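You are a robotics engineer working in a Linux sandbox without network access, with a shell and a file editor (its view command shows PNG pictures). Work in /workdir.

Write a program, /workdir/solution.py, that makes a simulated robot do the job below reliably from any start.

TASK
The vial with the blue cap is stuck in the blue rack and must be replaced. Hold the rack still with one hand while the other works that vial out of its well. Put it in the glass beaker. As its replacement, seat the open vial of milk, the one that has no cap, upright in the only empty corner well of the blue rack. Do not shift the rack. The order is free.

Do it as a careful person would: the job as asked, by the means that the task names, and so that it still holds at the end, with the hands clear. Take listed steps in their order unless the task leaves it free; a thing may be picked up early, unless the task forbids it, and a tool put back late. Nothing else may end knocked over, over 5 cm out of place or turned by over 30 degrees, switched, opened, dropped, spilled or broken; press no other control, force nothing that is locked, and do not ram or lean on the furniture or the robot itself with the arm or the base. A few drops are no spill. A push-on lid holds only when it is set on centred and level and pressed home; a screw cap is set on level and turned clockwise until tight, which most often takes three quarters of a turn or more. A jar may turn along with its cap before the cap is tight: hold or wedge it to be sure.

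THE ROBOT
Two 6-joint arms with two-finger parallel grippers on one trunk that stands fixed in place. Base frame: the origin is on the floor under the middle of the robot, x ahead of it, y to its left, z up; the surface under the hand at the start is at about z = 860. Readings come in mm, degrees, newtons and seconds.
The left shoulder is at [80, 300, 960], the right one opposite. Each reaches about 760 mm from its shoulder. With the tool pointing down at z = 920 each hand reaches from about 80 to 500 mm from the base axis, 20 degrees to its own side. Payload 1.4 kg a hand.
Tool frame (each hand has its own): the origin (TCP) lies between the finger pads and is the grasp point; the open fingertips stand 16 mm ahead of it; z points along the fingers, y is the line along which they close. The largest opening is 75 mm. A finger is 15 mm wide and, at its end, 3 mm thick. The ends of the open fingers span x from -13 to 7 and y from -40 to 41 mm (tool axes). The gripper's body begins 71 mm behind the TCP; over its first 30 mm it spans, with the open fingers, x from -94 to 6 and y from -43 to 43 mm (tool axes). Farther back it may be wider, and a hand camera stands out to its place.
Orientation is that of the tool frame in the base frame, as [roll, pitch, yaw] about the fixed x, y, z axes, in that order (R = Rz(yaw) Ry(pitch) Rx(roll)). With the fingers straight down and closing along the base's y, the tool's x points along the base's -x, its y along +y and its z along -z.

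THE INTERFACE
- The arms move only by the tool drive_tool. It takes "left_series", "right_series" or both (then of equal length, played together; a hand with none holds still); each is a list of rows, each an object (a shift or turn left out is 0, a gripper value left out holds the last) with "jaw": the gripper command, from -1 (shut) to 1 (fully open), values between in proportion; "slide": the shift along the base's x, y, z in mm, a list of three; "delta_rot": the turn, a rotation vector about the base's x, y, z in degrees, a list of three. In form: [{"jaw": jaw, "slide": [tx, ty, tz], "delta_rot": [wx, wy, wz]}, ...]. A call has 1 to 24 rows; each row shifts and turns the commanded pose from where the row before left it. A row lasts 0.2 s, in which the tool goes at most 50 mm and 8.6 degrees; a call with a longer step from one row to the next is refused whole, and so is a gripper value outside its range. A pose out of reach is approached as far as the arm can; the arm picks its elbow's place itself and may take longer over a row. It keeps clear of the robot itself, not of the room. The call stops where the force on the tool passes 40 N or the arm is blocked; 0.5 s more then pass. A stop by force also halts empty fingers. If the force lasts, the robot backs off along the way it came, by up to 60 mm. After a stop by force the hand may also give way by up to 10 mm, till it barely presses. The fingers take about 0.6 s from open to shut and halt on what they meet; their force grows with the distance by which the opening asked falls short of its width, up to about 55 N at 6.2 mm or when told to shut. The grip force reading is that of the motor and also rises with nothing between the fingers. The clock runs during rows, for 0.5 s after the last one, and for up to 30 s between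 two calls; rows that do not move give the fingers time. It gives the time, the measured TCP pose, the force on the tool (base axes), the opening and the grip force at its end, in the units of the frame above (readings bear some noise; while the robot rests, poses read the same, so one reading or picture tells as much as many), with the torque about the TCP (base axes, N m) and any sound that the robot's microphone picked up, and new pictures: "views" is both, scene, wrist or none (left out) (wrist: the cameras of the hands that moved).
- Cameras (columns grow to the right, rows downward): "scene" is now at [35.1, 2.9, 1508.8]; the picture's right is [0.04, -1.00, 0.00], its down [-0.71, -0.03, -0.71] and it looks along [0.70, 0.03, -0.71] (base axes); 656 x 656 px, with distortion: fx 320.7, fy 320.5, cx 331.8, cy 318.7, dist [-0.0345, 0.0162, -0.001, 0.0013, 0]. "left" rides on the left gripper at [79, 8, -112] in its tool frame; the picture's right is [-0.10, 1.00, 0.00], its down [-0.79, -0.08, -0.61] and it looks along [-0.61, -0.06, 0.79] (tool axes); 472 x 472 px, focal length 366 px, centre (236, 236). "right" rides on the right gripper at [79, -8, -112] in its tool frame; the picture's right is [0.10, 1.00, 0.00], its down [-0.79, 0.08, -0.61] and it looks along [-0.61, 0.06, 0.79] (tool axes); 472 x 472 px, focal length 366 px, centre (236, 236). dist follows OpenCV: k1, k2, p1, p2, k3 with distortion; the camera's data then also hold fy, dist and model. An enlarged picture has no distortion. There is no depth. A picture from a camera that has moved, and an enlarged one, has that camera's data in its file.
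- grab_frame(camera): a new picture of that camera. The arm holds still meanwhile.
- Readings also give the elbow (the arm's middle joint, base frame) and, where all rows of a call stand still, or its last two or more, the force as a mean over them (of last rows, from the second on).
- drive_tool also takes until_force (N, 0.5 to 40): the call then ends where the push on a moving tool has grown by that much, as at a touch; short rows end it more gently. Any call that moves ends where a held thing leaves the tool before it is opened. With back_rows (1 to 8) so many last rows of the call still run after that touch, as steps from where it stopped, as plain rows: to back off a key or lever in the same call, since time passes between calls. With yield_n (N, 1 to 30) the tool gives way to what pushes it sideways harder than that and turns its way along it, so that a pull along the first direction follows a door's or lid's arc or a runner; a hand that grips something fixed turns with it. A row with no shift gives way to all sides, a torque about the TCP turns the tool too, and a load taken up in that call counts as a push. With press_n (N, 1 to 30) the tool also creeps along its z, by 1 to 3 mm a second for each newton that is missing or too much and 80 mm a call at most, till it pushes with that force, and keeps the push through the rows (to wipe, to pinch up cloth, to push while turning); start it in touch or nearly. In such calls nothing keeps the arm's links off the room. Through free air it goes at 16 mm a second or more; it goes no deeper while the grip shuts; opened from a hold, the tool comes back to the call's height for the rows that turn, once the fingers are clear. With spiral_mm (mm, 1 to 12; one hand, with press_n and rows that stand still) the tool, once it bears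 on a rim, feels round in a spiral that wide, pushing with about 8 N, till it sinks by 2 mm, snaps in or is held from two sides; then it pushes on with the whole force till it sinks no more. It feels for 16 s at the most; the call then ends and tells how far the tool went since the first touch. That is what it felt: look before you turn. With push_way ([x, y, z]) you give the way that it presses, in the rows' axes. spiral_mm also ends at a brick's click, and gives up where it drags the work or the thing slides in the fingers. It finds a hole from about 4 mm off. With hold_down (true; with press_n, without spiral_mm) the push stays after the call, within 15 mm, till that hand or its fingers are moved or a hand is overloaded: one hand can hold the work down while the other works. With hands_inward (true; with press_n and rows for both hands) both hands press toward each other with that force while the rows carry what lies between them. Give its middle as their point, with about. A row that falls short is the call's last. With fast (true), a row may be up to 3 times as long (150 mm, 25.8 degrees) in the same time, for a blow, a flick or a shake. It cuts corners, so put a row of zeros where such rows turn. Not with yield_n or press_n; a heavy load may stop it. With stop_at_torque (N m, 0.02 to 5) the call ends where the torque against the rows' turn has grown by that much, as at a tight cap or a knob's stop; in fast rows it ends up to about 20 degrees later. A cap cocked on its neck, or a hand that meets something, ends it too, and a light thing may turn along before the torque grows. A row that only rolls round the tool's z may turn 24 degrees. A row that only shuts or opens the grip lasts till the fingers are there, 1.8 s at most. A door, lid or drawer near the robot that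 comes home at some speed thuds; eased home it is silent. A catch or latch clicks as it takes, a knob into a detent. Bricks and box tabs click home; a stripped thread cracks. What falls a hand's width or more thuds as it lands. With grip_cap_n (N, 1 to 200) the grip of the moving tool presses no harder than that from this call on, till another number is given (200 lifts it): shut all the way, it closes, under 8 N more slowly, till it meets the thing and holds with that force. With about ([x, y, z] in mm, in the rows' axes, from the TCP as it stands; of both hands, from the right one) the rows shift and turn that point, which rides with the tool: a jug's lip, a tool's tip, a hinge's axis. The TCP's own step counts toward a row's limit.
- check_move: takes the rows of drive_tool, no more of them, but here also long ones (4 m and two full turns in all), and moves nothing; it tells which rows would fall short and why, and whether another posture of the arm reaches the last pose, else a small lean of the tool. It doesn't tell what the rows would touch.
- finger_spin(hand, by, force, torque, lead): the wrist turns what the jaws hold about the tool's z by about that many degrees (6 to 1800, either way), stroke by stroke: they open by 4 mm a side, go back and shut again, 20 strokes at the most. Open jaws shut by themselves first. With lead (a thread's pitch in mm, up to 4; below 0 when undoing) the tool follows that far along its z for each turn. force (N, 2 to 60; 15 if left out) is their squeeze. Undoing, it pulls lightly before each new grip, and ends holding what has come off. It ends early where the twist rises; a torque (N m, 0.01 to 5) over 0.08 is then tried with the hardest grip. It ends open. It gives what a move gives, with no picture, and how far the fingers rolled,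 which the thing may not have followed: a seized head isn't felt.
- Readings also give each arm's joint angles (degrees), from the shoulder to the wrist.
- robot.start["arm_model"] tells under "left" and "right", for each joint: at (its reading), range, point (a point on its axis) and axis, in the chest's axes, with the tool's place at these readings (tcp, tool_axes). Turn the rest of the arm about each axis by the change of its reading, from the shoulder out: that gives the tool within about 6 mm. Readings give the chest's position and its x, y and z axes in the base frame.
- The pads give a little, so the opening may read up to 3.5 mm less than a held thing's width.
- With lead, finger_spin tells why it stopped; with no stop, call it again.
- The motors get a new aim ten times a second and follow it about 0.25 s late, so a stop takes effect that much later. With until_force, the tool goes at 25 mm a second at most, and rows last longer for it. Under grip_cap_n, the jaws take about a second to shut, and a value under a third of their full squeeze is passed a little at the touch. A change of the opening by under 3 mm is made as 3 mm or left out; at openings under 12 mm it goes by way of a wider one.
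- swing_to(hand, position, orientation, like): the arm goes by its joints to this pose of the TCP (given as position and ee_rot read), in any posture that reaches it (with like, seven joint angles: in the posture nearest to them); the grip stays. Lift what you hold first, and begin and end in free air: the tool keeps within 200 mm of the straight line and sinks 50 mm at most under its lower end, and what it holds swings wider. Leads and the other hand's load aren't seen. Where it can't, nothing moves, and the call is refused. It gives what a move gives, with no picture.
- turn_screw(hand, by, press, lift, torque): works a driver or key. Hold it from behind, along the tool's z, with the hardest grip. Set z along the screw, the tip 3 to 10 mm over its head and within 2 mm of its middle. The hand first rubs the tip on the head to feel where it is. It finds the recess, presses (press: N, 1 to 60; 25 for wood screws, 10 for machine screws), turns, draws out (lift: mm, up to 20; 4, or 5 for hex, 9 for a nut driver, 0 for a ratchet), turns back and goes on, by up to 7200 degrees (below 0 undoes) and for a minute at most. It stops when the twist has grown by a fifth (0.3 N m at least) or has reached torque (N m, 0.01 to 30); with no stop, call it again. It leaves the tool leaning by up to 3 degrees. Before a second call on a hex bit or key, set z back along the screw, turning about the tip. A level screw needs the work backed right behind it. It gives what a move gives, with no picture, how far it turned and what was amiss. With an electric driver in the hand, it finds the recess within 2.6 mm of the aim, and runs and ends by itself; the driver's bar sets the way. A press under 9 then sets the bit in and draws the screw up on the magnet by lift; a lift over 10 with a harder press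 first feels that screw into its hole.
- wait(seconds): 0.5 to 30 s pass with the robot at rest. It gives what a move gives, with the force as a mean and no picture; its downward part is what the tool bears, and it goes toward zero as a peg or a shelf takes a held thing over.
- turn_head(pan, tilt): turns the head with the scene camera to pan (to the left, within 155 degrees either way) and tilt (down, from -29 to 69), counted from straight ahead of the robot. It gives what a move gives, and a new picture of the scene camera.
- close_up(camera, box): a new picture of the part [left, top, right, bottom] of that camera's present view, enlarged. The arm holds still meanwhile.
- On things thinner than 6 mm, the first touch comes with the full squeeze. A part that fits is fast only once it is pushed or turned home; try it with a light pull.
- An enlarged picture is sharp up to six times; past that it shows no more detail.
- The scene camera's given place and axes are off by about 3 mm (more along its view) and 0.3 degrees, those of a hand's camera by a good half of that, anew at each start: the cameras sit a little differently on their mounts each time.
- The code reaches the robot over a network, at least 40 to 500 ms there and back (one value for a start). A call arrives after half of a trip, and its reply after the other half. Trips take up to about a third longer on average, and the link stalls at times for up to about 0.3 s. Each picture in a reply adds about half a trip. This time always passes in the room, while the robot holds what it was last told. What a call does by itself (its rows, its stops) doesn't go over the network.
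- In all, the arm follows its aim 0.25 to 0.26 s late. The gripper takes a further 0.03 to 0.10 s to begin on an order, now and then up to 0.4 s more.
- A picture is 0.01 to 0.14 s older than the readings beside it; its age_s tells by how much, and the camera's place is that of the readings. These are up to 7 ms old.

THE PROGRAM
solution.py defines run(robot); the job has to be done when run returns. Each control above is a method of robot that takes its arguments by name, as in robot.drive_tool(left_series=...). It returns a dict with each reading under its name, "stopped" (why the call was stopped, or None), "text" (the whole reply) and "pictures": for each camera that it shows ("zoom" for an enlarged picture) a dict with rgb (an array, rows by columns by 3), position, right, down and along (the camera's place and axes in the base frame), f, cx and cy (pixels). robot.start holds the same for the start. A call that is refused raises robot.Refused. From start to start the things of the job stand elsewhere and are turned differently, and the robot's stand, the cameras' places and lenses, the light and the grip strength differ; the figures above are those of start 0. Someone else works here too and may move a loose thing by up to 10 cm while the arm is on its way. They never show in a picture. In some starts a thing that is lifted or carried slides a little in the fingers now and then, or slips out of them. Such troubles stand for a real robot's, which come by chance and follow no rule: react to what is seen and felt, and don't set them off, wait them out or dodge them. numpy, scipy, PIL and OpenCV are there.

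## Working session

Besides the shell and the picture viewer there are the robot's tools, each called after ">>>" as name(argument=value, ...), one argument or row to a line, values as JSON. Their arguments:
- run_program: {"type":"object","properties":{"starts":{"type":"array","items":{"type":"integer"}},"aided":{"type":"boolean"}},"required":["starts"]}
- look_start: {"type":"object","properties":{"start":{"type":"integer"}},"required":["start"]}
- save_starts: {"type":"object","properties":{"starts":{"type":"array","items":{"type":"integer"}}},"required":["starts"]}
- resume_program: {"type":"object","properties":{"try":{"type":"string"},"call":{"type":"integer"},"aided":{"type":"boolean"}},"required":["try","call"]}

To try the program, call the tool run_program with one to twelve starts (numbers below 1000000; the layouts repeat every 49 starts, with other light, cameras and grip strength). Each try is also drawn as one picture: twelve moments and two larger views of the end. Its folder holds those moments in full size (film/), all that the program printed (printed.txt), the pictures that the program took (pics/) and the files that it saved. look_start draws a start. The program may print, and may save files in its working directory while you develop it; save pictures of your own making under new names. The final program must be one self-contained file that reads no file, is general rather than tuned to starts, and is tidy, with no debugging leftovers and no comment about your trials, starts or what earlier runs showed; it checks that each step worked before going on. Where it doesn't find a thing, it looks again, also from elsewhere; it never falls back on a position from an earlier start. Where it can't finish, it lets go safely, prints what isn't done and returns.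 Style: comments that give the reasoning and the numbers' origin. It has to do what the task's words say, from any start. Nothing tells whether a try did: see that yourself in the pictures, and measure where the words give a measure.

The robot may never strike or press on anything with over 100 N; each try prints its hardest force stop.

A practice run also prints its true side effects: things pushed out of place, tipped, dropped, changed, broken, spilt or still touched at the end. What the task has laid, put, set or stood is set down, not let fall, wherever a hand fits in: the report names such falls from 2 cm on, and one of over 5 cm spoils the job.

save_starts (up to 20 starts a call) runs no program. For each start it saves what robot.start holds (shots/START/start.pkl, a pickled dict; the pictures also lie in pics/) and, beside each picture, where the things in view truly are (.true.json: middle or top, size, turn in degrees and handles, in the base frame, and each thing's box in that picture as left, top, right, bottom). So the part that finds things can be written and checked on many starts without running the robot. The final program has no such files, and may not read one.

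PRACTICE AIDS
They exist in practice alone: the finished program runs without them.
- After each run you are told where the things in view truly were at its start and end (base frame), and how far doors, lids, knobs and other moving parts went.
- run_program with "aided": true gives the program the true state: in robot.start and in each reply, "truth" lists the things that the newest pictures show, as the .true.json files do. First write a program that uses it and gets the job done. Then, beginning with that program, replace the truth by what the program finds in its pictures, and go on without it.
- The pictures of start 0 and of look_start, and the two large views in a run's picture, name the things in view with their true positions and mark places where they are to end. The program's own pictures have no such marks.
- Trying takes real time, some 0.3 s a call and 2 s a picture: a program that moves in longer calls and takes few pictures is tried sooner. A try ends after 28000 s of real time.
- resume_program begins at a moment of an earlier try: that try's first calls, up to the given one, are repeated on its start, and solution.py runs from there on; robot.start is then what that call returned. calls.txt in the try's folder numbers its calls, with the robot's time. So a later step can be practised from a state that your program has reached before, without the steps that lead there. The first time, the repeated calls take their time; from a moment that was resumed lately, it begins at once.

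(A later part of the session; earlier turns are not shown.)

```bash
cd /workdir; cat src/3_plan.py src/4_arm.py
```

```text
# ---------------------------------------------------------------------------------------------
# Planning: which hand, at what angle, by way of which place on the bench.
# ---------------------------------------------------------------------------------------------
CARRY_HEIGHT = CAP_TOP + 16         # of a carried vial's bottom: over the caps and the beaker
REACH_SLACK = 4.0                   # kept in hand, since a stretched arm sags and reads wrong
OPEN_GAP = 64.0                     # 11 mm a side round a cap, and narrow beside the other hand
FALLS = (4, 9, 14, 18, 26, 34, 42)  # heights over the floor at which the fingers may let go
SWERVES = np.array([-45, -30, -20, -10, 0, 10, 20, 30, 45.0])   # heading, off the arm's own plane
TILTS = np.r_[12:40:4, 40:56:2, 56:85:3.0]

# A place where a vial can stand: its bottom's height there, the height of the rim round it, and
# how much sideways play there is for leaning the vial inside that rim.
Place = namedtuple("Place", "name xy floor mouth play")
# How a vial sits in the hand: fingers tilted against its axis, the axis that far ahead of the TCP,
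# its bottom that far below it.
Grip = namedtuple("Grip", "tilt ahead below")
# One hand's trip with a vial; `fall` is how far above the floor the fingers must let go.
Trip = namedtuple("Trip", "hand grip source source_heading goal goal_heading fall cost")


def on_bench(name, xy):
    return Place(name, np.array(xy[:2]), BENCH, BENCH, 0.0)


class World:
    """What is known of the bench, and how far a hand would stay from it all."""

    def __init__(self):
        self.rack_xy, self.rack_yaw, self.contents = None, None, None
        self.edge, self.spots = None, None      # the bench's front edge; bare places on it
        self.standing = {}                      # where the beaker and vials on the bench stand

    def from_rack(self, uv):
        return self.rack_xy + np.asarray(uv) @ turn(2, self.rack_yaw)[:2, :2].T

    def to_rack(self, xy):
        return (np.asarray(xy)[..., :2] - self.rack_xy) @ turn(2, self.rack_yaw)[:2, :2]

    def off_rack(self, xy):
        d = np.abs(self.to_rack(xy)) - RACK_HALF
        return length(np.maximum(d, 0)) + np.minimum(d.max(-1), 0)

    def well(self, index):
        return Place(index, self.from_rack(WELLS[index]), WELL_FLOOR, RACK_TOP, 2.2)

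    def beaker(self):
        return Place("beaker", self.standing["beaker"], BEAKER_FLOOR, BEAKER_RIM, 12.0)

    def clearance(self, centres, radii, skip=()):
        """Least gap between balls and the things, less 2 mm for the fingers and 4 for the rest."""
        posts = [(k, self.from_rack(WELLS[k]), CAP_R, CAP_TOP) for k in np.nonzero(self.contents)[0]]
        posts += [("peg", xy, 3.0, PEG_TOP) for xy in self.from_rack(PEGS)]
        posts += [(name, xy, BEAKER_R, BEAKER_RIM) if name == "beaker" else (name, xy, CAP_R, BENCH + CAPPED_H)
                  for name, xy in self.standing.items()]
        reserve = np.broadcast_to(radii + np.clip(radii / 2, 2, 4), centres.shape[:-1])
        gaps = centres[..., 2] - CAP_TOP - reserve
        low = gaps < 30
        xy, z = centres[low][:, :2], centres[low][:, 2]

        def outside(sideways, above):
            return np.hypot(np.maximum(sideways, 0), np.maximum(above, 0)) + np.minimum(np.maximum(sideways, above), 0)

        nearest = np.minimum(z - BENCH, outside(self.off_rack(xy), z - RACK_TOP))
        for name, centre, radius, top in posts:
            sideways = np.hypot(xy[:, 0] - centre[0], xy[:, 1] - centre[1]) - radius
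            if name == "beaker":                # a thin wall: fingertips may dip inside
                nearest = np.minimum(nearest, outside(np.abs(sideways), z - top) + 2)
            elif name not in skip:
                nearest = np.minimum(nearest, outside(sideways, z - top))
        gaps[low] = nearest - reserve[low]
        return np.minimum(gaps.min(-1), 30)

    def strain(self, hand, p, R, gap, skip=()):
        """A cost for tool poses: infinite if out of reach or touching, high if nearly so."""
        joints, slack = joints_for(hand, p, R)
        cost = np.full(slack.shape, np.inf)
        ok = slack >= REACH_SLACK - 0.01
        clear = self.clearance(*arm_balls(hand, joints[ok], gap), skip)
        cost[ok] = np.where(clear < 0, np.inf, 25 * np.exp(-np.abs(clear) / 5) + 25 * np.exp(-slack[ok] / 12))
        return cost


def holding_pose(grip, bottom, heading, lean=0.0):
    """The tool pose that has the vial's bottom at a point, its top leaning back toward the hand."""
    offset = apply(turn(2, heading) @ turn(1, -np.asarray(lean)), vec(grip.ahead, 0, -np.asarray(grip.below)))
    return bottom - offset, tool_axes(heading, grip.tilt + lean)


def lean_needed(hand, grip, place, heading, z):
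    """The least lean that brings a vial over a place within reach, and the most that fits there."""
    depth = place.mouth - np.asarray(z, float)
    at_mouth = 12.0 if place.play else 0.0
    allowed = np.where(depth > 0, np.minimum(np.degrees(np.arctan(place.play / np.clip(depth, 1, VIAL_H))), at_mouth),
                       np.minimum(at_mouth - 0.5 * depth, 28))
    bottom = at_height(place.xy, z)
    lean = np.zeros(np.broadcast(grip.tilt, heading, z).shape)
    for _ in range(4):      # each degree of lean wins about 3.5 mm of reach
        slack = joints_for(hand, *holding_pose(grip, bottom, heading, lean))[1]
        lean = np.clip(lean + (REACH_SLACK + 8 - slack) / 3.5, 0, allowed)
    return lean


def backed_off(p, R, distance):
    """A pose drawn back from a vial, along the fingers but at least as much up as back."""
    way = -R[..., 2] * [1, 1, 0]
    way = way * np.minimum(1, 0.6 / np.maximum(length(way), 1e-6))[..., None]
    return p + np.asarray(distance)[..., None] * at_height(way, np.sqrt(1 - length(way) ** 2)), R


def visit_costs(world, hand, grips, place, falls, gap):
    """For each grip: the best cost, heading and fall for taking or leaving a vial at a place."""
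    grip = Grip(*(np.asarray(g)[:, None, None] for g in grips))
    headings = bearing(hand, place.xy) + SWERVES
    heading, skip = headings[:, None], (place.name,)
    falls = np.array(falls, float)
    z = np.concatenate([place.floor + falls, [place.mouth - 12, place.mouth + 6] if place.play else [], [CARRY_HEIGHT]])
    lean = lean_needed(hand, grip, place, heading, z)
    p, R = holding_pose(grip, at_height(place.xy, z), heading, lean)
    n = len(falls)
    low = world.strain(hand, p[:, :, :n], R[:, :, :n], gap, skip)
    way_out = world.strain(hand, *backed_off(p[:, :, :n], R[:, :, :n], 25.0), gap, skip)
    high = world.strain(hand, p[:, :, n:], R[:, :, n:], 2 * CAP_R, skip) + lean[:, :, n:] * np.where(z[n:] < place.mouth + 7, 1.0, 0.1)
    # A fall under 20 mm counts as setting down; beyond that it is only a last resort.
    cost = low + way_out / 4 + lean[:, :, :n] + high.max(-1, keepdims=True) + 0.4 * falls + 6 * (falls > 15) + 25 * (falls > 19) + 0.12 * np.abs(SWERVES)[:, None]
    cost = cost.reshape(len(cost), -1)
    best = cost.argmin(1)
    return cost.min(1), headings[best // n], falls[best % n]


def grip_choices(vial):
    """Grips worth trying, each with a cost for being less sure than a deep, centred one."""
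    overlaps, height = ((12, 16), CAPPED_H) if vial == "blue" else ((15, 19, 23, 27), VIAL_H)
    tilt, extra, overlap = (g.ravel() for g in np.meshgrid(TILTS, (0, 4.0), overlaps))
    grips = Grip(tilt, 8 * np.sin(np.radians(tilt)) + extra, height - overlap + tip_depth(tilt))
    # Past 48 degrees the hand's camera no longer sees the vial's bottom and what is under it.
    return grips, extra + 0.6 * (max(overlaps) - overlap) + 2.5 * np.maximum(16 - overlap, 0) + 0.1 * np.abs(tilt - 30) + 0.7 * np.maximum(tilt - 48, 0)


def plan_routes(world, vial, source, goal, held=None):
    """All ways to bring a vial to its goal, cheapest first: one trip, or two by way of the bench.

    For a vial that is in a hand already, held is that hand and its grip, and there is no source.
    """
    def first(hand):
        if held:
            return Grip(*(np.array([g]) for g in held[1])), np.zeros(1), [None]
        cost, heading, _ = visit_costs(world, hand, grips, source, [0], OPEN_GAP)
        return grips, grip_cost + cost, heading

    def last(hand, some_grips):
        return visit_costs(world, hand, some_grips, goal, FALLS, WIDTH[vial] + 6)

    def best_trip(hand, some_grips, start, take, end, leave):
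        cost = take[0] + leave[0]
        k = cost.argmin()
        return Trip(hand, Grip(*(g[k] for g in some_grips)), start, take[1][k], end, leave[1][k], leave[2][k], cost[k])

    def shortlist(some_grips, cost, *more):
        """The best grip of each tilt, so that few need to be tried at the many bare places."""
        picks = [min(np.nonzero(some_grips.tilt == t)[0], key=cost.__getitem__) for t in np.unique(some_grips.tilt)]
        picks = np.array([k for k in picks if cost[k] < cost.min() + 25], int)
        return Grip(*(g[picks] for g in some_grips)), [np.asarray(c)[picks] for c in (cost, *more)]

    grips, grip_cost = grip_choices(vial)
    takes = {hand: first(hand) for hand in ([held[0]] if held else SIDE)}
    routes = [[best_trip(hand, some, source, take, goal, last(hand, some))] for hand, (some, *take) in takes.items()]
    if min(map(route_cost, routes)) > 70:       # a second trip never costs less than this
        givers = {hand: shortlist(*take) for hand, take in takes.items() if np.isfinite(take[1].min())}
        leaves = {hand: last(hand, grips) for hand in SIDE}
        takers = {hand: shortlist(grips, grip_cost + leave[0], *leave[1:]) for hand, leave in leaves.items() if np.isfinite(leave[0].min())}
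        for xy in free_spots(world, vial) if givers and takers else ():
            spot = on_bench(vial, xy)
            there = [best_trip(hand, some, source, take, spot, visit_costs(world, hand, some, spot, [0], WIDTH[vial] + 12))
                     for hand, (some, take) in givers.items()]
            onward = [best_trip(hand, some, spot, visit_costs(world, hand, some, spot, [0], OPEN_GAP), goal, leave)
                      for hand, (some, leave) in takers.items()]
            routes += [[trip, min(onward, key=lambda t: t.cost)] for trip in there]
    return sorted((r for r in routes if np.isfinite(route_cost(r))), key=route_cost)


def route_cost(route):
    return sum(trip.cost + 15 for trip in route)


def free_spots(world, vial):
    """Bare places with room round them, those best in reach of both hands first."""
    spots = world.spots[world.off_rack(world.spots) > 45]
    for name, xy in world.standing.items():
        if name != vial:
            spots = spots[length(spots - xy) > (85 if name == "beaker" else 70)]
    stretch = np.maximum(*(length(spots - shoulder(hand)[:2]) for hand in SIDE))
    chosen = []
    for xy in spots[np.argsort(stretch)]:
        if all(length(xy - c) > 28 for c in chosen):
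            chosen.append(xy)
    return chosen[:20]


def pressing_pose(xy, heading, tilt, above=0.0):
    """The tool pose that has the shut fingers' lowest corner over a point of the rack's top."""
    R = tool_axes(heading, tilt)
    return at_height(xy, RACK_TOP + above) - apply(R, [7, 0, 16.0]), R


def plan_hold(world, trip):
    """Where the other hand presses on the rack during a trip's pull: (cost, point, heading, tilt)."""
    hand = OTHER[trip.hand]
    # The flats between four wells, 24 mm across; none that overhangs the bench, lest the rack tip.
    flats = world.from_rack([[i * PITCH, j * PITCH] for i in range(-3, 4) for j in (-1, 0, 1)])
    flats = flats[flats[:, 0] > world.edge + 25]
    k, swerve, tilt = (g.ravel() for g in np.meshgrid(np.arange(len(flats)), SWERVES, TILTS))
    xy = flats[k]
    heading = bearing(hand, xy) + swerve
    p, R = pressing_pose(xy, heading, tilt, 7.0)
    cost = world.strain(hand, p, R, 0.0) + world.strain(hand, p + 45 * UP, R, 0.0) / 2
    cost += 0.15 * tilt + 0.6 * np.maximum(tilt - 48, 0) + 0.2 * np.abs(swerve) + 0.06 * length(xy - trip.source.xy)
    picks = np.argsort(cost)[:min(400, np.isfinite(cost).sum())]
    if not len(picks):
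        return np.inf, None, None, None

    z = np.array([WELL_FLOOR, WELL_FLOOR + 30, RACK_TOP, CARRY_HEIGHT])
    lean = lean_needed(trip.hand, trip.grip, trip.source, trip.source_heading, z)
    pull = holding_pose(trip.grip, at_height(trip.source.xy, z), trip.source_heading, lean)
    theirs, their_radii = arm_balls(trip.hand, joints_for(trip.hand, *pull)[0], OPEN_GAP)
    ours, our_radii = arm_balls(hand, joints_for(hand, p[picks], R[picks])[0], 0.0)
    apart = np.min([(length(ours[:, :, None] - balls) - our_radii[:, None] - their_radii).min((1, 2)) for balls in theirs], 0)
    cost = cost[picks] + np.where(apart < 15, np.inf, 90 * np.exp(-np.abs(apart) / 14))
    best = picks[cost.argmin()]
    return cost.min(), xy[best], heading[best], tilt[best]


# ---------------------------------------------------------------------------------------------
# Moving. Poses passed to an Arm are true ones; it turns them into what its motors should read.
# ---------------------------------------------------------------------------------------------
class Trouble(Exception):
    """A step did not work out."""


# A vial in the hand: which one, and its bottom and axis in tool axes.
Load = namedtuple("Load", "vial bottom axis")


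class Link:
    """The robot, and its newest readings."""

    def __init__(self, robot):
        self.robot, self.readings = robot, robot.start

    def call(self, control, **arguments):
        reply = getattr(self.robot, control)(**arguments)
        if "left_position" in reply:
            self.readings = reply
        return reply

    def close_up(self, camera, middle, half):
        box = [int(v) for v in (*(middle - half), *(middle + half))]
        return View(self.call("close_up", camera=camera, box=box)["pictures"]["zoom"])


class ReadingError:
    """How an arm's true tool pose differs from the one read, learnt from looks at the rack.

    A Gaussian process: each joint is off by some degrees throughout, by a little more that changes
    with the posture, and by its play; the rack's own place, from the head camera, is off as well.
    """
    JOINT_PARTS = ((2.0, np.inf), (0.35, 30.0), (0.08, 1.5))    # degrees off; degrees of joint travel it lasts for
    RACK_PART = np.diag([5.0, 5.0, 3.0, 0.2, 0.2, 0.4]) ** 2

    def __init__(self, hand):
        self.hand, self.looks = hand, []

    def covariance(self, first, second):
        (joints_a, slopes_a), (joints_b, slopes_b) = first, second
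        apart = length(joints_a - joints_b)
        return sum(size**2 * np.exp(-0.5 * (apart / span) ** 2) for size, span in self.JOINT_PARTS) * slopes_a @ slopes_b.T + self.RACK_PART

    def add(self, joints, information, evidence):
        # Neighbouring rim points err together, so that about a dozen count as one.
        values, vectors = np.linalg.eigh(information)
        scale = np.sqrt(np.maximum(values, 1e-9))
        self.looks.append(((joints, jacobian(self.hand, joints)), (vectors * scale).T / 3.5, vectors.T @ evidence / scale / 3.5))
        self.gram = np.linalg.inv(np.eye(6 * len(self.looks)) + np.block(
            [[A @ self.covariance(a, b) @ B.T for b, B, _ in self.looks] for a, A, _ in self.looks]))

    def at(self, joints):
        """The shift and turn from the read pose to the true one, and their covariance."""
        here = (joints, jacobian(self.hand, joints))
        spread = self.covariance(here, here)
        if not self.looks:
            return np.zeros(6), spread
        cross = np.hstack([self.covariance(here, b) @ B.T for b, B, _ in self.looks])
        return cross @ self.gram @ np.concatenate([y for _, _, y in self.looks]), spread - cross @ self.gram @ cross.T


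class Arm:
    def __init__(self, link, hand, world):
        self.link, self.hand, self.world = link, hand, world
        self.error = ReadingError(hand)
        self.aim = self.read()      # the commanded pose, from which the robot counts each row
        self.gap = FULL_GAP         # the commanded opening
        self.load = None
        self.partner = None         # the other arm
        view, (p, R) = View(link.readings["pictures"][hand]), self.aim
        self.camera = view.placed((view.position - p) @ R, R.T @ view.axes)     # in tool axes

    def reading(self, name):
        return self.link.readings[f"{self.hand}_{name}"]

    def read(self):
        return np.array(self.reading("position"), float), Rotation.from_euler("xyz", self.reading("ee_rot"), degrees=True).as_matrix()

    def joints(self, pose=None):
        return joints_for(self.hand, *(pose or self.read()))[0]

    def pose(self):
        p, R = self.read()
        error = self.error.at(self.joints())[0]
        return p + error[:3], from_rotvec(error[3:]) @ R

    def as_read(self, p, R):
        """What the motors read when the tool truly has this pose."""
        pose = p, R
        for _ in range(3):
            error = self.error.at(self.joints(pose))[0]
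            pose = p - error[:3], from_rotvec(-error[3:]) @ R
        return pose

    def within_reach(self, p, R):
        """A command that is out of reach would fall short by an unknown amount, so shorten it here."""
        joints = self.joints((p, R))
        joints[2] = max(joints[2], 6.0)
        return pose_at(self.hand, np.clip(joints, JOINT_LOW - 6, JOINT_HIGH + 6))

    def drive(self, poses, gap=None, rest=0, **options):
        """Command a row to each pose, then some that stand still."""
        rows, aims = [], [self.aim]
        for pose in poses:
            p, R = self.within_reach(*pose)
            slide, spin = p - aims[-1][0], to_rotvec(R @ aims[-1][1].T)
            parts = int(max(length(slide) / 48, length(spin) / 8.4)) + 1
            for _ in range(parts):
                rows.append({"slide": (slide / parts).tolist(), "delta_rot": (spin / parts).tolist()})
                aims.append((aims[-1][0] + slide / parts, from_rotvec(spin / parts) @ aims[-1][1]))
        rows += [{} for _ in range(max(rest, 1 - len(rows)))]
        if gap is not None:
            self.gap, rows[0]["jaw"] = gap, float(2 * gap / FULL_GAP - 1)
        for first in range(0, len(rows), 24):
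            reply = self.link.call("drive_tool", **{f"{self.hand}_series": rows[first:first + 24]}, **options)
            if reply["stopped"]:
                self.aim = self.read()
                break
        else:
            self.aim = aims[-1]
        if self.load and self.reading("finger_gap") < WIDTH[self.load.vial] - 12:
            self.load = None
        if reply["stopped"]:
            raise Trouble(f"the {self.hand} hand was stopped: {reply['stopped']}")

    def shift(self, slide, spin=(0, 0, 0), pace=1.0, **options):
        """Move the command by a step, at a pace in mm a row."""
        rows = min(22, max(3, int(np.ceil(max(length(slide), 2.5 * length(spin)) / pace))))
        p, R = self.aim
        self.drive([(p + s * np.asarray(slide), from_rotvec(s * np.asarray(spin)) @ R) for s in np.arange(1, rows + 1) / rows], **options)

    def miss(self, p, R):
        now_p, now_R = self.pose()
        return p - now_p, to_rotvec(R @ now_R.T)

    def settle(self, p, R, within=1.5, tries=5):
        """Creep onto a pose. The joints stick and then overshoot, so ask for part of each miss."""
        for _ in range(tries):
            slide, spin = self.miss(p, R)
            if length(slide) < within and length(spin) < within:
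                break
            self.shift(0.65 * slide, 0.65 * spin, pace=max(1.0, length(slide) / 8))
        return length(self.miss(p, R)[0])

    def push(self, point, force, rows=10, **options):
        """Wind the joints up by what each gives under a force at a point, so that the hand stays put.

        Commanding the point itself into a surface would mostly bend the soft wrist and slide the tip.
        """
        joints, slopes = self.joints(self.aim), jacobian(self.hand, self.joints())
        at_point = slopes[:3] + np.cross(np.radians(slopes[3:].T), point - self.pose()[0]).T
        wind = np.degrees(np.degrees(force @ at_point) / 1000 / JOINT_STIFFNESS)
        # A hand that trails its command by some 120 mm counts as blocked, and the push is dropped.
        wind *= min(1, 92 / length(pose_at(self.hand, joints + wind)[0] - self.read()[0]))
        self.drive([pose_at(self.hand, joints + s * wind) for s in np.arange(1, rows + 1) / rows], **options)

    def balls(self, joints):
        centres, radii = arm_balls(self.hand, joints, max(self.gap, self.reading("finger_gap")))
        if self.load:
            p, R = pose_at(self.hand, joints)
            vial = p[..., None, :] + (self.load.bottom + np.array([[14.0], [45.0]]) * self.load.axis) @ np.swapaxes(R, -1, -2)
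            centres, radii = np.concatenate([centres, vial], -2), np.append(radii, [VIAL_R + 1] * 2)
        return centres, radii

    def clearance(self, joints):
        """How far the arm would be, at these joint angles, from the things and from the other arm."""
        (ours, our_radii), (theirs, their_radii) = self.balls(joints), self.partner.balls(self.partner.joints(self.partner.pose()))
        apart = (length(ours[..., None, :] - theirs) - our_radii[:, None] - their_radii).min((-1, -2))
        return np.minimum(self.world.clearance(ours, our_radii), apart - 10)

    def path(self, p, R):
        """Joint angles that swing to a pose, in an arch as high as it takes to pass over things."""
        start, end = self.joints(self.pose()), self.joints((p, R))
        far = max(length(p - self.pose()[0]) / (24 if self.load else 36), np.abs(end - start).max() / 6)
        share = (1 - np.cos(np.pi * np.linspace(0, 1, int(1.5 * far) + 4))) / 2
        paths = [start + np.outer(share, end - start) + np.outer(arch * np.sqrt(np.sin(np.pi * share).clip(0)), [0, -1, 0, 0.6, 0, 0])
                 for arch in (0, 2, 4, 7, 11, 16)]
        clear = [self.clearance(path) for path in paths]
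        wanted = np.minimum(14, clear[0][0] + share * (clear[0][-1] - clear[0][0]) + 40 * share * (1 - share))
        return paths[np.argmax([min(0, (c - wanted).min() + 1) for c in clear])], share

    def travel(self, p, R, gap=None):
        path, share = self.path(p, R)
        poses = [self.as_read(*pose_at(self.hand, joints)) for joints in path]
        # Begin from the present command rather than the reading, or the first row would jerk.
        slide, spin = self.aim[0] - poses[0][0], to_rotvec(self.aim[1] @ poses[0][1].T)
        self.drive([(q + s * slide, from_rotvec(s * spin) @ Q) for (q, Q), s in zip(poses, 1 - share)][1:], gap=gap)

    def lookouts(self, p, R, points, worth):
        """Poses near a given one and above everything, from which the camera sees some points, best first.

        Worth rates a pose by which of the points it shows and by the sine of how steeply it sees them.
        """
        back, up, tilt, swerve = grid((20, 50, 80, 120, 180), (20, 55, 90), (15, 25, 35, 45, 52), (-25, 0, 25)).reshape(-1, 4).T
        heading = np.degrees(np.arctan2(R[1, 2], R[0, 2]))
        q, Q = p + turn(2, heading)[:, 0] * -back[:, None] + up[:, None] * UP, tool_axes(heading + swerve, tilt)
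        joints, slack = joints_for(self.hand, q, Q)
        sight = points - (q + Q @ self.camera.position)[:, None]
        x, y, z = np.moveaxis(sight @ Q @ self.camera.axes, -1, 0)
        shown = (np.abs(x) < 0.55 * z) & (y > -0.55 * z) & (y < 0.1 * z)      # the fingers fill the rest
        score = worth(shown, -sight[..., 2] / length(sight)) - length(joints - self.joints((p, R)))
        centres, radii = self.balls(joints)
        score -= 1000 * ((slack < 12) | (self.clearance(joints) < 18) | ((centres[..., 2] - radii).min(1) < CAP_TOP))
        return [(q[k], Q[k]) for k in np.argsort(-score)[[0, 4, 12]]]

    def view(self):
        """A picture of this hand's camera at rest, its pose as read."""
        return View(self.link.call("drive_tool", views="wrist", **{f"{self.hand}_series": [{}, {}]})["pictures"][self.hand])

    def corrected(self, view):
        return view.moved(self.error.at(self.joints())[0], self.read()[0])

    def held(self):
        """The bottom and the axis of the vial in the hand, in the base frame."""
        p, R = self.pose()
        return p + R @ self.load.bottom, R @ self.load.axis

    def grip(self):
        """How the vial sits in the hand, in the planner's terms."""
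        _, bottom, axis = self.load
        return Grip(np.degrees(np.arctan2(-axis[0], -axis[2])), bottom @ np.cross([0, 1, 0], axis), -bottom @ axis)

    def inspect_load(self):
        """Measure in a close-up how the vial sits in the fingers: it may have slid."""
        vial, (p, R), (bottom, axis) = self.load.vial, self.pose(), self.held()
        pixels = vial_outline(self.camera, vial, self.load.bottom[None], self.load.axis, 13.0)[0]
        half = np.ptp(pixels, axis=0).max() / 2
        middle = np.clip((pixels.min(0) + pixels.max(0)) / 2, half, self.camera.rgb.shape[0] - half)
        view = self.corrected(self.link.close_up(self.hand, middle, half))
        ahead = np.cross(R[:, 1], axis)
        frame = np.array([ahead, np.cross(axis, ahead), axis]).T / [length(ahead), length(ahead), 1]
        bottom, axis, share = max((fit_vial(view, vial, bottom, frame, doubt) for doubt in ((3, 2, 4, 2.5, 4), (6, 2, 8, 2.5, 7))),
                                  key=lambda fit: round(fit[2], 1))
        if share > 0.4:
            self.load = Load(vial, (bottom - p) @ R, axis @ R)
        return share

    def learn(self, view):
        """Learn the reading's error from the wells in a picture. Gives how many rim points matched."""
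        pivot, joints = self.read()[0], self.joints()
        expected, spread = self.error.at(joints)
        expecting, prior = view.moved(expected, pivot), np.linalg.inv(9 * spread)
        guesses = [np.zeros(6)]
        if np.trace(spread[:3, :3]) > 5**2:
            guesses += rack_guesses(expecting, self.world, pivot + expected[:3])
        fits = [fit_rack(expecting, self.world, pivot + expected[:3], guess, prior) for guess in guesses]
        step, information, evidence, matched = max(fits, key=lambda fit: fit[3])
        if matched < 30 or step @ prior @ step > 9:
            return 0
        self.error.add(joints, information, evidence + information @ expected)
        return matched
```

```bash
cd /workdir; cat src/5_job.py; cat dev/dbg.py; cat dev/tr.sh
```

```text
# ---------------------------------------------------------------------------------------------
# The job.
# ---------------------------------------------------------------------------------------------
HOLD_FORCE = 9.0        # N on the rack: well over the joints' friction, and what the soft arm can keep up
GRIP_FORCE = {"blue": 200, "milk": 30}      # N: the hardest grip on the stuck cap, less on the open glass
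ATTEMPTS = 7            # trips and fresh starts allowed for each vial


class Job:
    def __init__(self, robot):
        self.link, self.world = Link(robot), World()
        self.arms = {hand: Arm(self.link, hand, self.world) for hand in SIDE}
        for hand, arm in self.arms.items():
            arm.partner = self.arms[OTHER[hand]]
        self.overview = None
        self.pressing = {}      # for a hand that holds the rack down, its command before it pressed
        self.parked = set()
        self.delivered = set()

    # Looking with the head.

    def turn_head(self, pan):
        self.overview = View(self.link.call("turn_head", pan=pan, tilt=48)["pictures"]["scene"])

    def close_up(self, xy, radius):
        """An enlarged picture, free of distortion, of what lies within a radius of a point."""
        point, size = at_height(xy, BENCH + 50), self.overview.rgb.shape[0]
        half = min(size // 2, radius * self.overview.f / ((point - self.overview.position) @ self.overview.axes[:, 2]))
        return self.link.close_up("scene", np.clip(self.overview.pixels(point), half, size - half), half)

    def locate_rack(self, near):
        """Measure the rack's pose in a close-up and give that picture, or None if it is not there."""
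        world, view = self.world, self.close_up(near, 260)
        found = find_rack(view)
        if found is None:
            return None
        world.rack_xy, yaw = found
        # The grid looks the same after half a turn; keep the wells' numbers as they were.
        world.rack_yaw = yaw if world.rack_yaw is None else world.rack_yaw + (yaw - world.rack_yaw + 90) % 180 - 90
        if world.contents is None:
            world.contents = read_wells(view, world)[0]
        prior = np.diag(1 / np.array([8, 8, 0.3, 0.03, 0.03, 2]) ** 2)
        step, _, _, matched = fit_rack(view, world, at_height(world.rack_xy, RACK_TOP), np.zeros(6), prior, (5, 3, 2, 2))
        if matched > 100:
            world.rack_xy, world.rack_yaw = world.rack_xy - step[:2], world.rack_yaw - step[5]
        return view

    def survey(self):
        for pan in (0, 25, -25):
            self.turn_head(pan)
            view = self.close_up((turn(2, pan) @ [560, 70, 0])[:2], 540)
            rack, bench = find_rack(view), survey_bench(view)
            if rack and bench and self.locate_rack(rack[0]):
                self.world.edge, self.world.spots = bench
                return
        raise Trouble("the blue rack was not found")

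    def locate(self, name):
        """Find the beaker or the milk on the bench: where it was last seen, else anywhere in reach."""
        tiles = [([590, y], 250) for y in (-180, 130, 440, -480)]
        if name in self.world.standing:
            tiles.insert(0, (self.world.standing[name], 150))
        for near, span in tiles:
            view = self.close_up(near, span + 50)
            xy, score = find_beaker(view, near, span) if name == "beaker" else find_milk(view, self.world, near, span)
            if score > (0.4 if name == "beaker" else 0.75):
                self.world.standing[name] = xy[:2]
                return xy[:2]
        raise Trouble(f"the {name} was not found")

    # Moving the hands.

    @staticmethod
    def parking_pose(hand, tilt=30.0):
        """High and to the side, out of the head camera's view of the bench."""
        heading = 37 * SIDE[hand]
        return shoulder(hand) + turn(2, heading) @ [300 + 3 * max(0, tilt - 30), 0, 120], tool_axes(heading, tilt)

    def rise(self, arm):
        """From the start pose: straight up past the things' tops, then to the side."""
        p, R = arm.aim
        arm.shift([0, 0, max(0, CAP_TOP + 25 - p[2])], pace=30)
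        q, Q = self.parking_pose(arm.hand)
        arm.shift(q - arm.aim[0], to_rotvec(Q @ R.T), pace=30)
        self.parked.add(arm.hand)

    def withdraw(self):
        """Bring both hands out of the way from wherever they are; the one on the rack goes last."""
        for arm in sorted(self.arms.values(), key=lambda a: a.hand in self.pressing):
            if arm.hand in self.parked:
                continue
            if arm.hand in self.pressing:
                self.let_go_of_rack(arm)
            elif arm.load and arm.held()[0][2] < CARRY_HEIGHT - 10:
                arm.shift((CARRY_HEIGHT + 8 - arm.held()[0][2]) * UP, pace=6)
            elif not arm.load and arm.pose()[0][2] < CAP_TOP + 20:
                self.back_off(arm)
            self.park(arm)

    def park(self, arm):
        arm.travel(*self.parking_pose(arm.hand, arm.grip().tilt if arm.load else 30))
        self.parked.add(arm.hand)

    def calibrate(self, arm, p, R):
        """Look at the rack from near a pose, so that the hand knows where it truly is there."""
        def worth(shown, steepness):
            return 25 * np.minimum((shown * np.clip(steepness - 0.25, 0, 0.4) / 0.4).sum(1), 6)

        wells = at_height(self.world.from_rack(WELLS[self.world.contents == EMPTY]), RACK_TOP)
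        for pose in arm.lookouts(p, R, wells, worth):
            arm.travel(*pose, gap=None if arm.load else OPEN_GAP)
            if arm.learn(arm.view()):
                return
        raise Trouble(f"the {arm.hand} hand's camera could not make out the rack")

    def face(self, arm, p, R, xy, radius, low, high):
        """Go near a pose, to where the hand's camera shows all of an upright cylinder; give the picture."""
        points = np.vstack([at_height(xy + circle(6, radius), z) for z in (low, high)])
        arm.travel(*arm.lookouts(p, R, points, lambda shown, steepness: 30 * shown.sum(1))[0], gap=None if arm.load else OPEN_GAP)
        view = arm.view()
        arm.learn(view)
        return arm.corrected(view)

    def hold_rack(self, arm, xy, heading, tilt):
        """Set the shut fingertips on the rack's top and press down."""
        self.calibrate(arm, *pressing_pose(xy, heading, tilt))
        arm.travel(*pressing_pose(xy, heading, tilt, 34))
        arm.learn(arm.view())
        arm.drive([], gap=0.0)
        arm.settle(*pressing_pose(xy, heading, tilt, 16), within=4)
        arm.settle(*pressing_pose(xy, heading, tilt, 6), within=2)
        arm.shift([0, 0, -8])
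        self.pressing[arm.hand] = arm.aim
        arm.push(at_height(xy, RACK_TOP), -HOLD_FORCE * UP)

    def let_go_of_rack(self, arm):
        p, R = self.pressing[arm.hand]
        arm.shift(p - arm.aim[0], to_rotvec(R @ arm.aim[1].T), pace=12)
        del self.pressing[arm.hand]
        arm.shift(50 * UP, pace=8)

    @staticmethod
    def over(arm, place, heading, z):
        """The tool pose that has the vial's bottom at a height over a place, as it now sits in the hand."""
        grip = arm.grip()
        R = tool_axes(heading, grip.tilt + lean_needed(arm.hand, grip, place, heading, z))
        R = R @ from_rotvec(np.degrees(np.cross(arm.load.axis, UP @ tool_axes(0, grip.tilt))))
        return at_height(place.xy, z) - R @ arm.load.bottom, R

    @staticmethod
    def grasp(arm, vial, bottom):
        """Shut the fingers on an upright vial and note how it sits in them."""
        arm.drive([], gap=0.0, rest=3, grip_cap_n=GRIP_FORCE[vial])
        if abs(arm.reading("finger_gap") - WIDTH[vial] + 1.5) > 3.5:
            arm.drive([], gap=OPEN_GAP, rest=2)
            raise Trouble(f"the fingers missed the {vial} vial")
        p, R = arm.pose()
        arm.load = Load(vial, (bottom - p) @ R * [1, 0, 1], UP @ R * [1, 0, 1])

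    def raise_to(self, arm, trip, z, pace):
        """Follow the way up out of the trip's source, from wherever the vial is now."""
        now = arm.held()[0][2]
        steps = np.linspace(now, z, max(3, int(abs(z - now) / pace) + 1) + 1)
        poses = [self.over(arm, trip.source, trip.source_heading, h) for h in steps]
        (p0, R0), (q, Q) = poses[0], arm.aim
        arm.drive([(q + p - p0, R @ R0.T @ Q) for p, R in poses[1:]])

    def pull_out(self, trip, hold):
        """Work the blue vial out of its well while the other hand holds the rack down."""
        arm, holder = self.arms[trip.hand], self.arms[OTHER[trip.hand]]
        bottom = at_height(trip.source.xy, WELL_FLOOR)
        p, R = holding_pose(trip.grip, bottom, trip.source_heading)
        self.parked.clear()
        self.hold_rack(holder, *hold)
        self.calibrate(arm, p, R)
        arm.travel(*backed_off(p, R, 40.0))
        arm.learn(arm.view())
        arm.settle(*backed_off(p, R, 12.0), within=4)
        arm.learn(arm.view())
        arm.settle(p + UP, R, within=2)
        self.grasp(arm, "blue", bottom)
        for _ in range(12):
            self.raise_to(arm, trip, min(arm.held()[0][2] + 18, RACK_TOP + 22), 2.5)
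            if arm.held()[0][2] > RACK_TOP + 12:
                break
        else:
            arm.shift(arm.read()[0] - arm.aim[0], pace=10)
            self.let_go(arm, 9)
            raise Trouble("the blue vial did not come out")
        self.world.contents[trip.source.name] = EMPTY
        self.let_go_of_rack(holder)
        self.raise_to(arm, trip, CARRY_HEIGHT + 4, 6)
        self.park(holder)

    def pick_up(self, trip, vial):
        """Take a vial that stands on the bench, looking at it from ever nearer."""
        arm, bottom = self.arms[trip.hand], at_height(trip.source.xy, BENCH)
        self.parked.discard(arm.hand)
        view = self.face(arm, *holding_pose(trip.grip, bottom, trip.source_heading), trip.source.xy, 28, BENCH, BENCH + CAPPED_H)
        for back, doubt, within in ((28.0, 9, 5), (0.0, 3, 2.5), (0.0, 2, 1.5)):
            bottom, _, share = fit_vial(view, vial, bottom, np.eye(3), (doubt, doubt, 3, 0.7, 0.7))
            if share < 0.4:
                raise Trouble(f"the {vial} vial is not where it was")
            p, R = backed_off(*holding_pose(trip.grip, bottom, trip.source_heading), back)
            if back:
                arm.travel(p, R)
            arm.settle(p, R, within=within)
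            view = arm.corrected(arm.view()) if doubt > 2 else None
        self.grasp(arm, vial, bottom)
        del self.world.standing[vial]
        self.raise_to(arm, trip, BENCH + 25, 3)
        arm.inspect_load()
        self.raise_to(arm, trip, CARRY_HEIGHT + 4, 10)

    @staticmethod
    def back_off(arm):
        p, R = arm.pose()
        arm.shift(backed_off(p, R, 30.0)[0] - p, pace=4)
        arm.shift(backed_off(p, R, 45.0)[0] - p, pace=10)

    def let_go(self, arm, room):
        """Open the fingers by a little room a side and draw them back off the vial."""
        gap, arm.load = WIDTH[arm.load.vial] + 2 * room, None
        arm.drive([], gap=gap, rest=2)
        self.back_off(arm)

    def stand(self, arm, place, heading):
        """Stand the vial on the bench: lower it till it sinks no more."""
        vial = arm.load.vial
        arm.travel(*self.over(arm, place, heading, CARRY_HEIGHT + 4))
        arm.inspect_load()
        for z, within in ((BENCH + 60, 10), (BENCH + 16, 4)):
            arm.settle(*self.over(arm, place, heading, z), within=within)
        heights = [arm.held()[0][2]]
        while heights[-1] > BENCH - 12 and (len(heights) < 4 or heights[-4] - heights[-1] > 3):
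            arm.shift(-3 * UP)
            heights.append(arm.held()[0][2])
        arm.shift(5 * UP)
        self.world.standing[vial] = arm.held()[0][:2]
        self.let_go(arm, 9)

    def put_in_beaker(self, arm, place, heading, fall):
        view = self.face(arm, *self.over(arm, place, heading, CARRY_HEIGHT), place.xy, BEAKER_R + 10, BEAKER_RIM, BEAKER_RIM)
        rim, share = find_beaker(view, place.xy, 24, np.arange(-8, 9, 2.0))
        if share < 0.25:
            raise Trouble("the beaker is not where it was")
        place = place._replace(xy=rim[:2])
        arm.travel(*self.over(arm, place, heading, CARRY_HEIGHT))
        arm.inspect_load()
        for z in (BEAKER_RIM + 5, BEAKER_RIM - 30):
            arm.settle(*self.over(arm, place, heading, z), within=5)
        rim, share = find_beaker(arm.corrected(arm.view()), place.xy, 8, rim[2] - BEAKER_RIM + np.arange(-4, 5, 2.0))
        place = place._replace(xy=rim[:2])
        floor = BEAKER_FLOOR + rim[2] - BEAKER_RIM
        for z, within in ((floor + fall + 14, 4), (floor + fall, 2)):
            arm.settle(*self.over(arm, place, heading, z), within=within)
        arm.view()
        self.let_go(arm, 2)

    def seat(self, arm, place, heading, fall):
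        p, R = self.over(arm, place, heading, CARRY_HEIGHT)
        self.calibrate(arm, p, R)
        arm.inspect_load()
        arm.travel(*self.over(arm, place, heading, CARRY_HEIGHT))
        for z, within in ((RACK_TOP + 18, 4), (RACK_TOP + 8, 2)):
            arm.settle(*self.over(arm, place, heading, z), within=within)
            arm.learn(arm.view())
            arm.inspect_load()
        for z in (RACK_TOP + 5, RACK_TOP - 4, RACK_TOP - 12):
            arm.settle(*self.over(arm, place, heading, z), within=1.5, tries=3)
        arm.learn(arm.view())
        arm.inspect_load()
        for z, within in ((WELL_FLOOR + fall + 12, 4), (WELL_FLOOR + fall, 2)):
            arm.settle(*self.over(arm, place, heading, z), within=within)
        arm.view()
        self.let_go(arm, 3)
        self.world.contents[place.name] = MILK

    # The plan.

    def take(self, vial, goal):
        """Get a vial into the hand from which its best route leads on. Gives that hand's trip."""
        world = self.world
        in_rack = vial == "blue" and (world.contents == BLUE).any()
        source = world.well(int(np.argmax(world.contents == BLUE))) if in_rack else on_bench(vial, world.standing[vial])
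        routes = plan_routes(world, vial, source, goal)
        if not routes:
            raise Trouble(f"no way was found to bring the {vial} vial to its place")
        if not in_rack:
            self.pick_up(routes[0][0], vial)
            return routes[0][0]
        firsts = filter(None, (next((r for r in routes if r[0].hand == hand), None) for hand in SIDE))
        route, hold = min(((r, plan_hold(world, r[0])) for r in firsts), key=lambda o: route_cost(o[0]) + o[1][0])
        self.pull_out(route[0], hold[1:])
        return route[0]

    def advance(self, vial, goal):
        """Make one trip with a vial: to its goal, or to a place on the bench on the way there."""
        arm = next((arm for arm in self.arms.values() if arm.load), None)
        if arm:
            routes = plan_routes(self.world, vial, None, goal, (arm.hand, arm.grip()))
            if not routes:
                raise Trouble(f"no way was found to bring the {vial} vial to its place")
            trip = routes[0][0]
        else:
            trip = self.take(vial, goal)
        arm = self.arms[trip.hand]
        self.parked.discard(arm.hand)
        if trip.goal is not goal:
            self.stand(arm, trip.goal, trip.goal_heading)
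            return
        (self.put_in_beaker if vial == "blue" else self.seat)(arm, goal, trip.goal_heading, trip.fall)
        self.delivered.add(vial)

    def look_round(self):
        self.locate_rack(self.world.rack_xy)
        self.locate("beaker")
        if "milk" not in self.delivered and not any(arm.load and arm.load.vial == "milk" for arm in self.arms.values()):
            self.locate("milk")

    def work(self):
        world = self.world
        for arm in self.arms.values():
            self.rise(arm)
        self.survey()
        corner = [k for k in CORNERS if world.contents[k] == EMPTY][0]
        for vial in ("blue", "milk"):
            for _ in range(ATTEMPTS):
                try:
                    self.withdraw()
                    if vial in self.delivered:
                        break
                    self.look_round()
                    self.advance(vial, world.beaker() if vial == "blue" else world.well(corner))
                except Trouble as trouble:
                    print(trouble)
                    if vial == "blue" and vial not in world.standing and BLUE not in world.contents and not any(a.load for a in self.arms.values()):
                        self.withdraw()
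                        self.close_up(world.rack_xy, 400)
                        return
        self.look_round()


def run(robot):
    Job(robot).work()
"""debug helpers: load the program's parts and log each call"""
import glob,pickle,sys
for f in sorted(glob.glob('/workdir/src/*.py')): exec(compile(open(f).read(),f,'exec'))
np.set_printoptions(precision=1,suppress=True,linewidth=220)
LOG=[];TRUTH={};JOB=[];SHOTS=[];LAST={}
_call=Link.call
def call(self,control,**kw):
    r=_call(self,control,**kw); LOG.append(control); note_truth(r)
    for k,p in (r.get('pictures') or {}).items(): LAST['picture']=p
    if r.get('stopped'): print('!! %d STOPPED'%len(LOG),r['stopped'])
    for l in r['text'].splitlines():
        if 'sound' in l.lower() or 'heard' in l.lower(): print('!! %d'%len(LOG),l)
    return r
Link.call=call
def to_mine(c):
    w=JOB[0].world; k=TRUTH['rack0']
    if 'off' not in TRUTH: TRUTH['off']=w.rack_xy-k['centre'][:2]
    return at_height(np.array(c[:2])+TRUTH['off'],c[2])
def note_truth(r):
    T=r.get('truth',[]) or []
    for x in T:
        if x['name']=='sample rack':
            TRUTH.setdefault('rack0',x)
            if (x['centre'],x['yaw'])!=(TRUTH.get('rack',x)['centre'],TRUTH.get('rack',x)['yaw']): print('!! %d rack moved'%len(LOG),np.subtract(x['centre'],TRUTH['rack0']['centre']),x['yaw']-TRUTH['rack0']['yaw'])
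            TRUTH['rack']=x
        if x['name']=='lab beaker':
            if length(np.subtract(x['centre'],TRUTH.get('beaker',x)['centre']))>2: print('!! %d beaker moved'%len(LOG),np.subtract(x['centre'],TRUTH['beaker']['centre']))
            TRUTH['beaker']=x
    if T: TRUTH['now']=T
def truths():
    if 'rack0' not in TRUTH or JOB[0].world.rack_xy is None: return ''
    o=[]
    for x in TRUTH['now']:
        if x['name']=='spare vial': o.append('vial%s t%d'%(to_mine(x['centre'])-[0,0,38],x['tilt']))
        if x['name']=='lab beaker': o.append('beaker%s'%to_mine(x['centre'])[:2])
    return 'TRUE '+' '.join(o)
_drive=Arm.drive
def drive(self,poses,gap=None,rest=0,**o):
    try: _drive(self,poses,gap,rest,**o)
    finally:
        p,R=self.read(); r=self.link.readings; h=self.hand
        print('%3d %5.1f'%(len(LOG),r['time']),h[0].upper(),'%-9s'%caller(),self.pose()[0],('b%s'%self.held()[0] if self.load else ''),'lag',p-self.aim[0],to_rotvec(R@self.aim[1].T),'F',np.round(r[h+'_ft_force']).astype(int),'gap',r[h+'_finger_gap'],round(r[h+'_grasp_force']))
Arm.drive=drive
_learn=Arm.learn
def learn(self,view):
    b=self.error.at(self.joints()); n=_learn(self,view); a=self.error.at(self.joints())
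    print('%3d   learn'%len(LOG),self.hand,n,'err',a[0],'change',a[0]-b[0],'sd',np.sqrt(np.diag(b[1])),'->',np.sqrt(np.diag(a[1]))[:3]); return n
Arm.learn=learn
def caller():
    f=sys._getframe(2)
    while '5_job' not in f.f_code.co_filename and f.f_back: f=f.f_back
    return f.f_code.co_name[:9]
def shoot(view,who,arm=None,**more):
    w=JOB[0].world; ok='rack0' in TRUTH and w.rack_xy is not None
    SHOTS.append(dict(n=len(LOG),who=who,hand=arm and arm.hand,picture=LAST['picture'],position=view.position,axes=view.axes,pose=arm and arm.pose(),load=arm and arm.load and tuple(arm.load),
        truth=[dict(x,mine=to_mine(x['centre'])) for x in TRUTH['now'] if 'centre' in x] if ok else [],rack=(w.rack_xy,w.rack_yaw,None if w.contents is None else w.contents.copy()),standing=dict(w.standing),**more))
_view=Arm.view
def view(self):
    v=_view(self); shoot(self.corrected(v),caller(),self)
    print('%3d   view'%len(LOG),caller(),truths()); return v
Arm.view=view
_close=Job.close_up
def close_up(self,xy,radius):
    v=_close(self,xy,radius); shoot(v,'head '+sys._getframe(1).f_code.co_name); print('%3d   head'%len(LOG),truths()); return v
Job.close_up=close_up
_fit=fit_vial
def fit_vial(view,vial,bottom,frame,doubt):
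    r=_fit(view,vial,bottom,frame,doubt); arm=min(JOB[0].arms.values(),key=lambda a:length(a.pose()[0]-view.position))
    if not SHOTS or SHOTS[-1]['n']!=len(LOG) or 'fit' not in SHOTS[-1]: shoot(view,'fit '+caller(),arm,fit=(vial,bottom,frame,doubt))
    ts=[x for x in SHOTS[-1]['truth'] if x['name']=='spare vial']; R=arm.pose()[1]; H=turn(2,np.degrees(np.arctan2(R[1,2],R[0,2]))); e=''
    if ts:
        t=min(ts,key=lambda x:length(x['mine']-r[0]-38*r[1])); e='ERR %s tilt %d'%((r[0]+38*r[1]-t['mine'])@H,t['tilt'])
    print('%3d   fit'%len(LOG),vial,r[0],'moved',(r[0]-bottom)@H,'lean',np.degrees(r[1]@H)[:2],'%.2f'%r[2],e); return r
def traced(name,fmt):
    f=globals()[name]
    def g(*a,**k):
        r=f(*a,**k); print('     ' if 'plan' not in name else '%d'%len(LOG)+'>',name,fmt(a,r)); return r
    globals()[name]=g
traced('find_beaker',lambda a,r:'%s %.2f'%r)
traced('find_milk',lambda a,r:'%s %.2f'%r)
def fmt_route(r): return ' > '.join('%s t%d a%d b%d s%+d/%+d f%d c%d'%(t.hand[0].upper(),t.grip.tilt,t.grip.ahead,t.grip.below,round(t.source_heading-bearing(t.hand,t.source.xy)) if t.source else 0,round(t.goal_heading-bearing(t.hand,t.goal.xy)),t.fall,t.cost) for t in r)
traced('plan_routes',lambda a,r:fmt_route(r[0]) if r else 'NONE')
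_init=Job.__init__
def init(self,robot): _init(self,robot); JOB[:]=[self]; note_truth(robot.start)
Job.__init__=init
_run=run
def run(robot):
    import io,contextlib,traceback
    buf=io.StringIO()
    with contextlib.redirect_stdout(buf):
        try: _run(robot)
        except Exception: traceback.print_exc(file=buf)
    open('trace.txt','w').write(buf.getvalue()); pickle.dump(SHOTS,open('shots.pkl','wb'))
    print('\n'.join(l[:150] for l in buf.getvalue().splitlines() if not (l[:3].strip().isdigit() and l[3]==' ' or l[:4]=='    ')))
#!/bin/bash
# tr.sh run from to : compact trace lines by call number
awk -v a=$2 -v b=$3 '{n=$1+0; if($1 ~ /^[0-9]+$/) cur=n; if(cur>=a && cur<=b) print}' /workdir/runs/$1/trace.txt | sed -E 's/ +/ /g; s/\[ /[/g; s/ \]/]/g; s/ sd .*//' | cut -c1-${4:-150}
```

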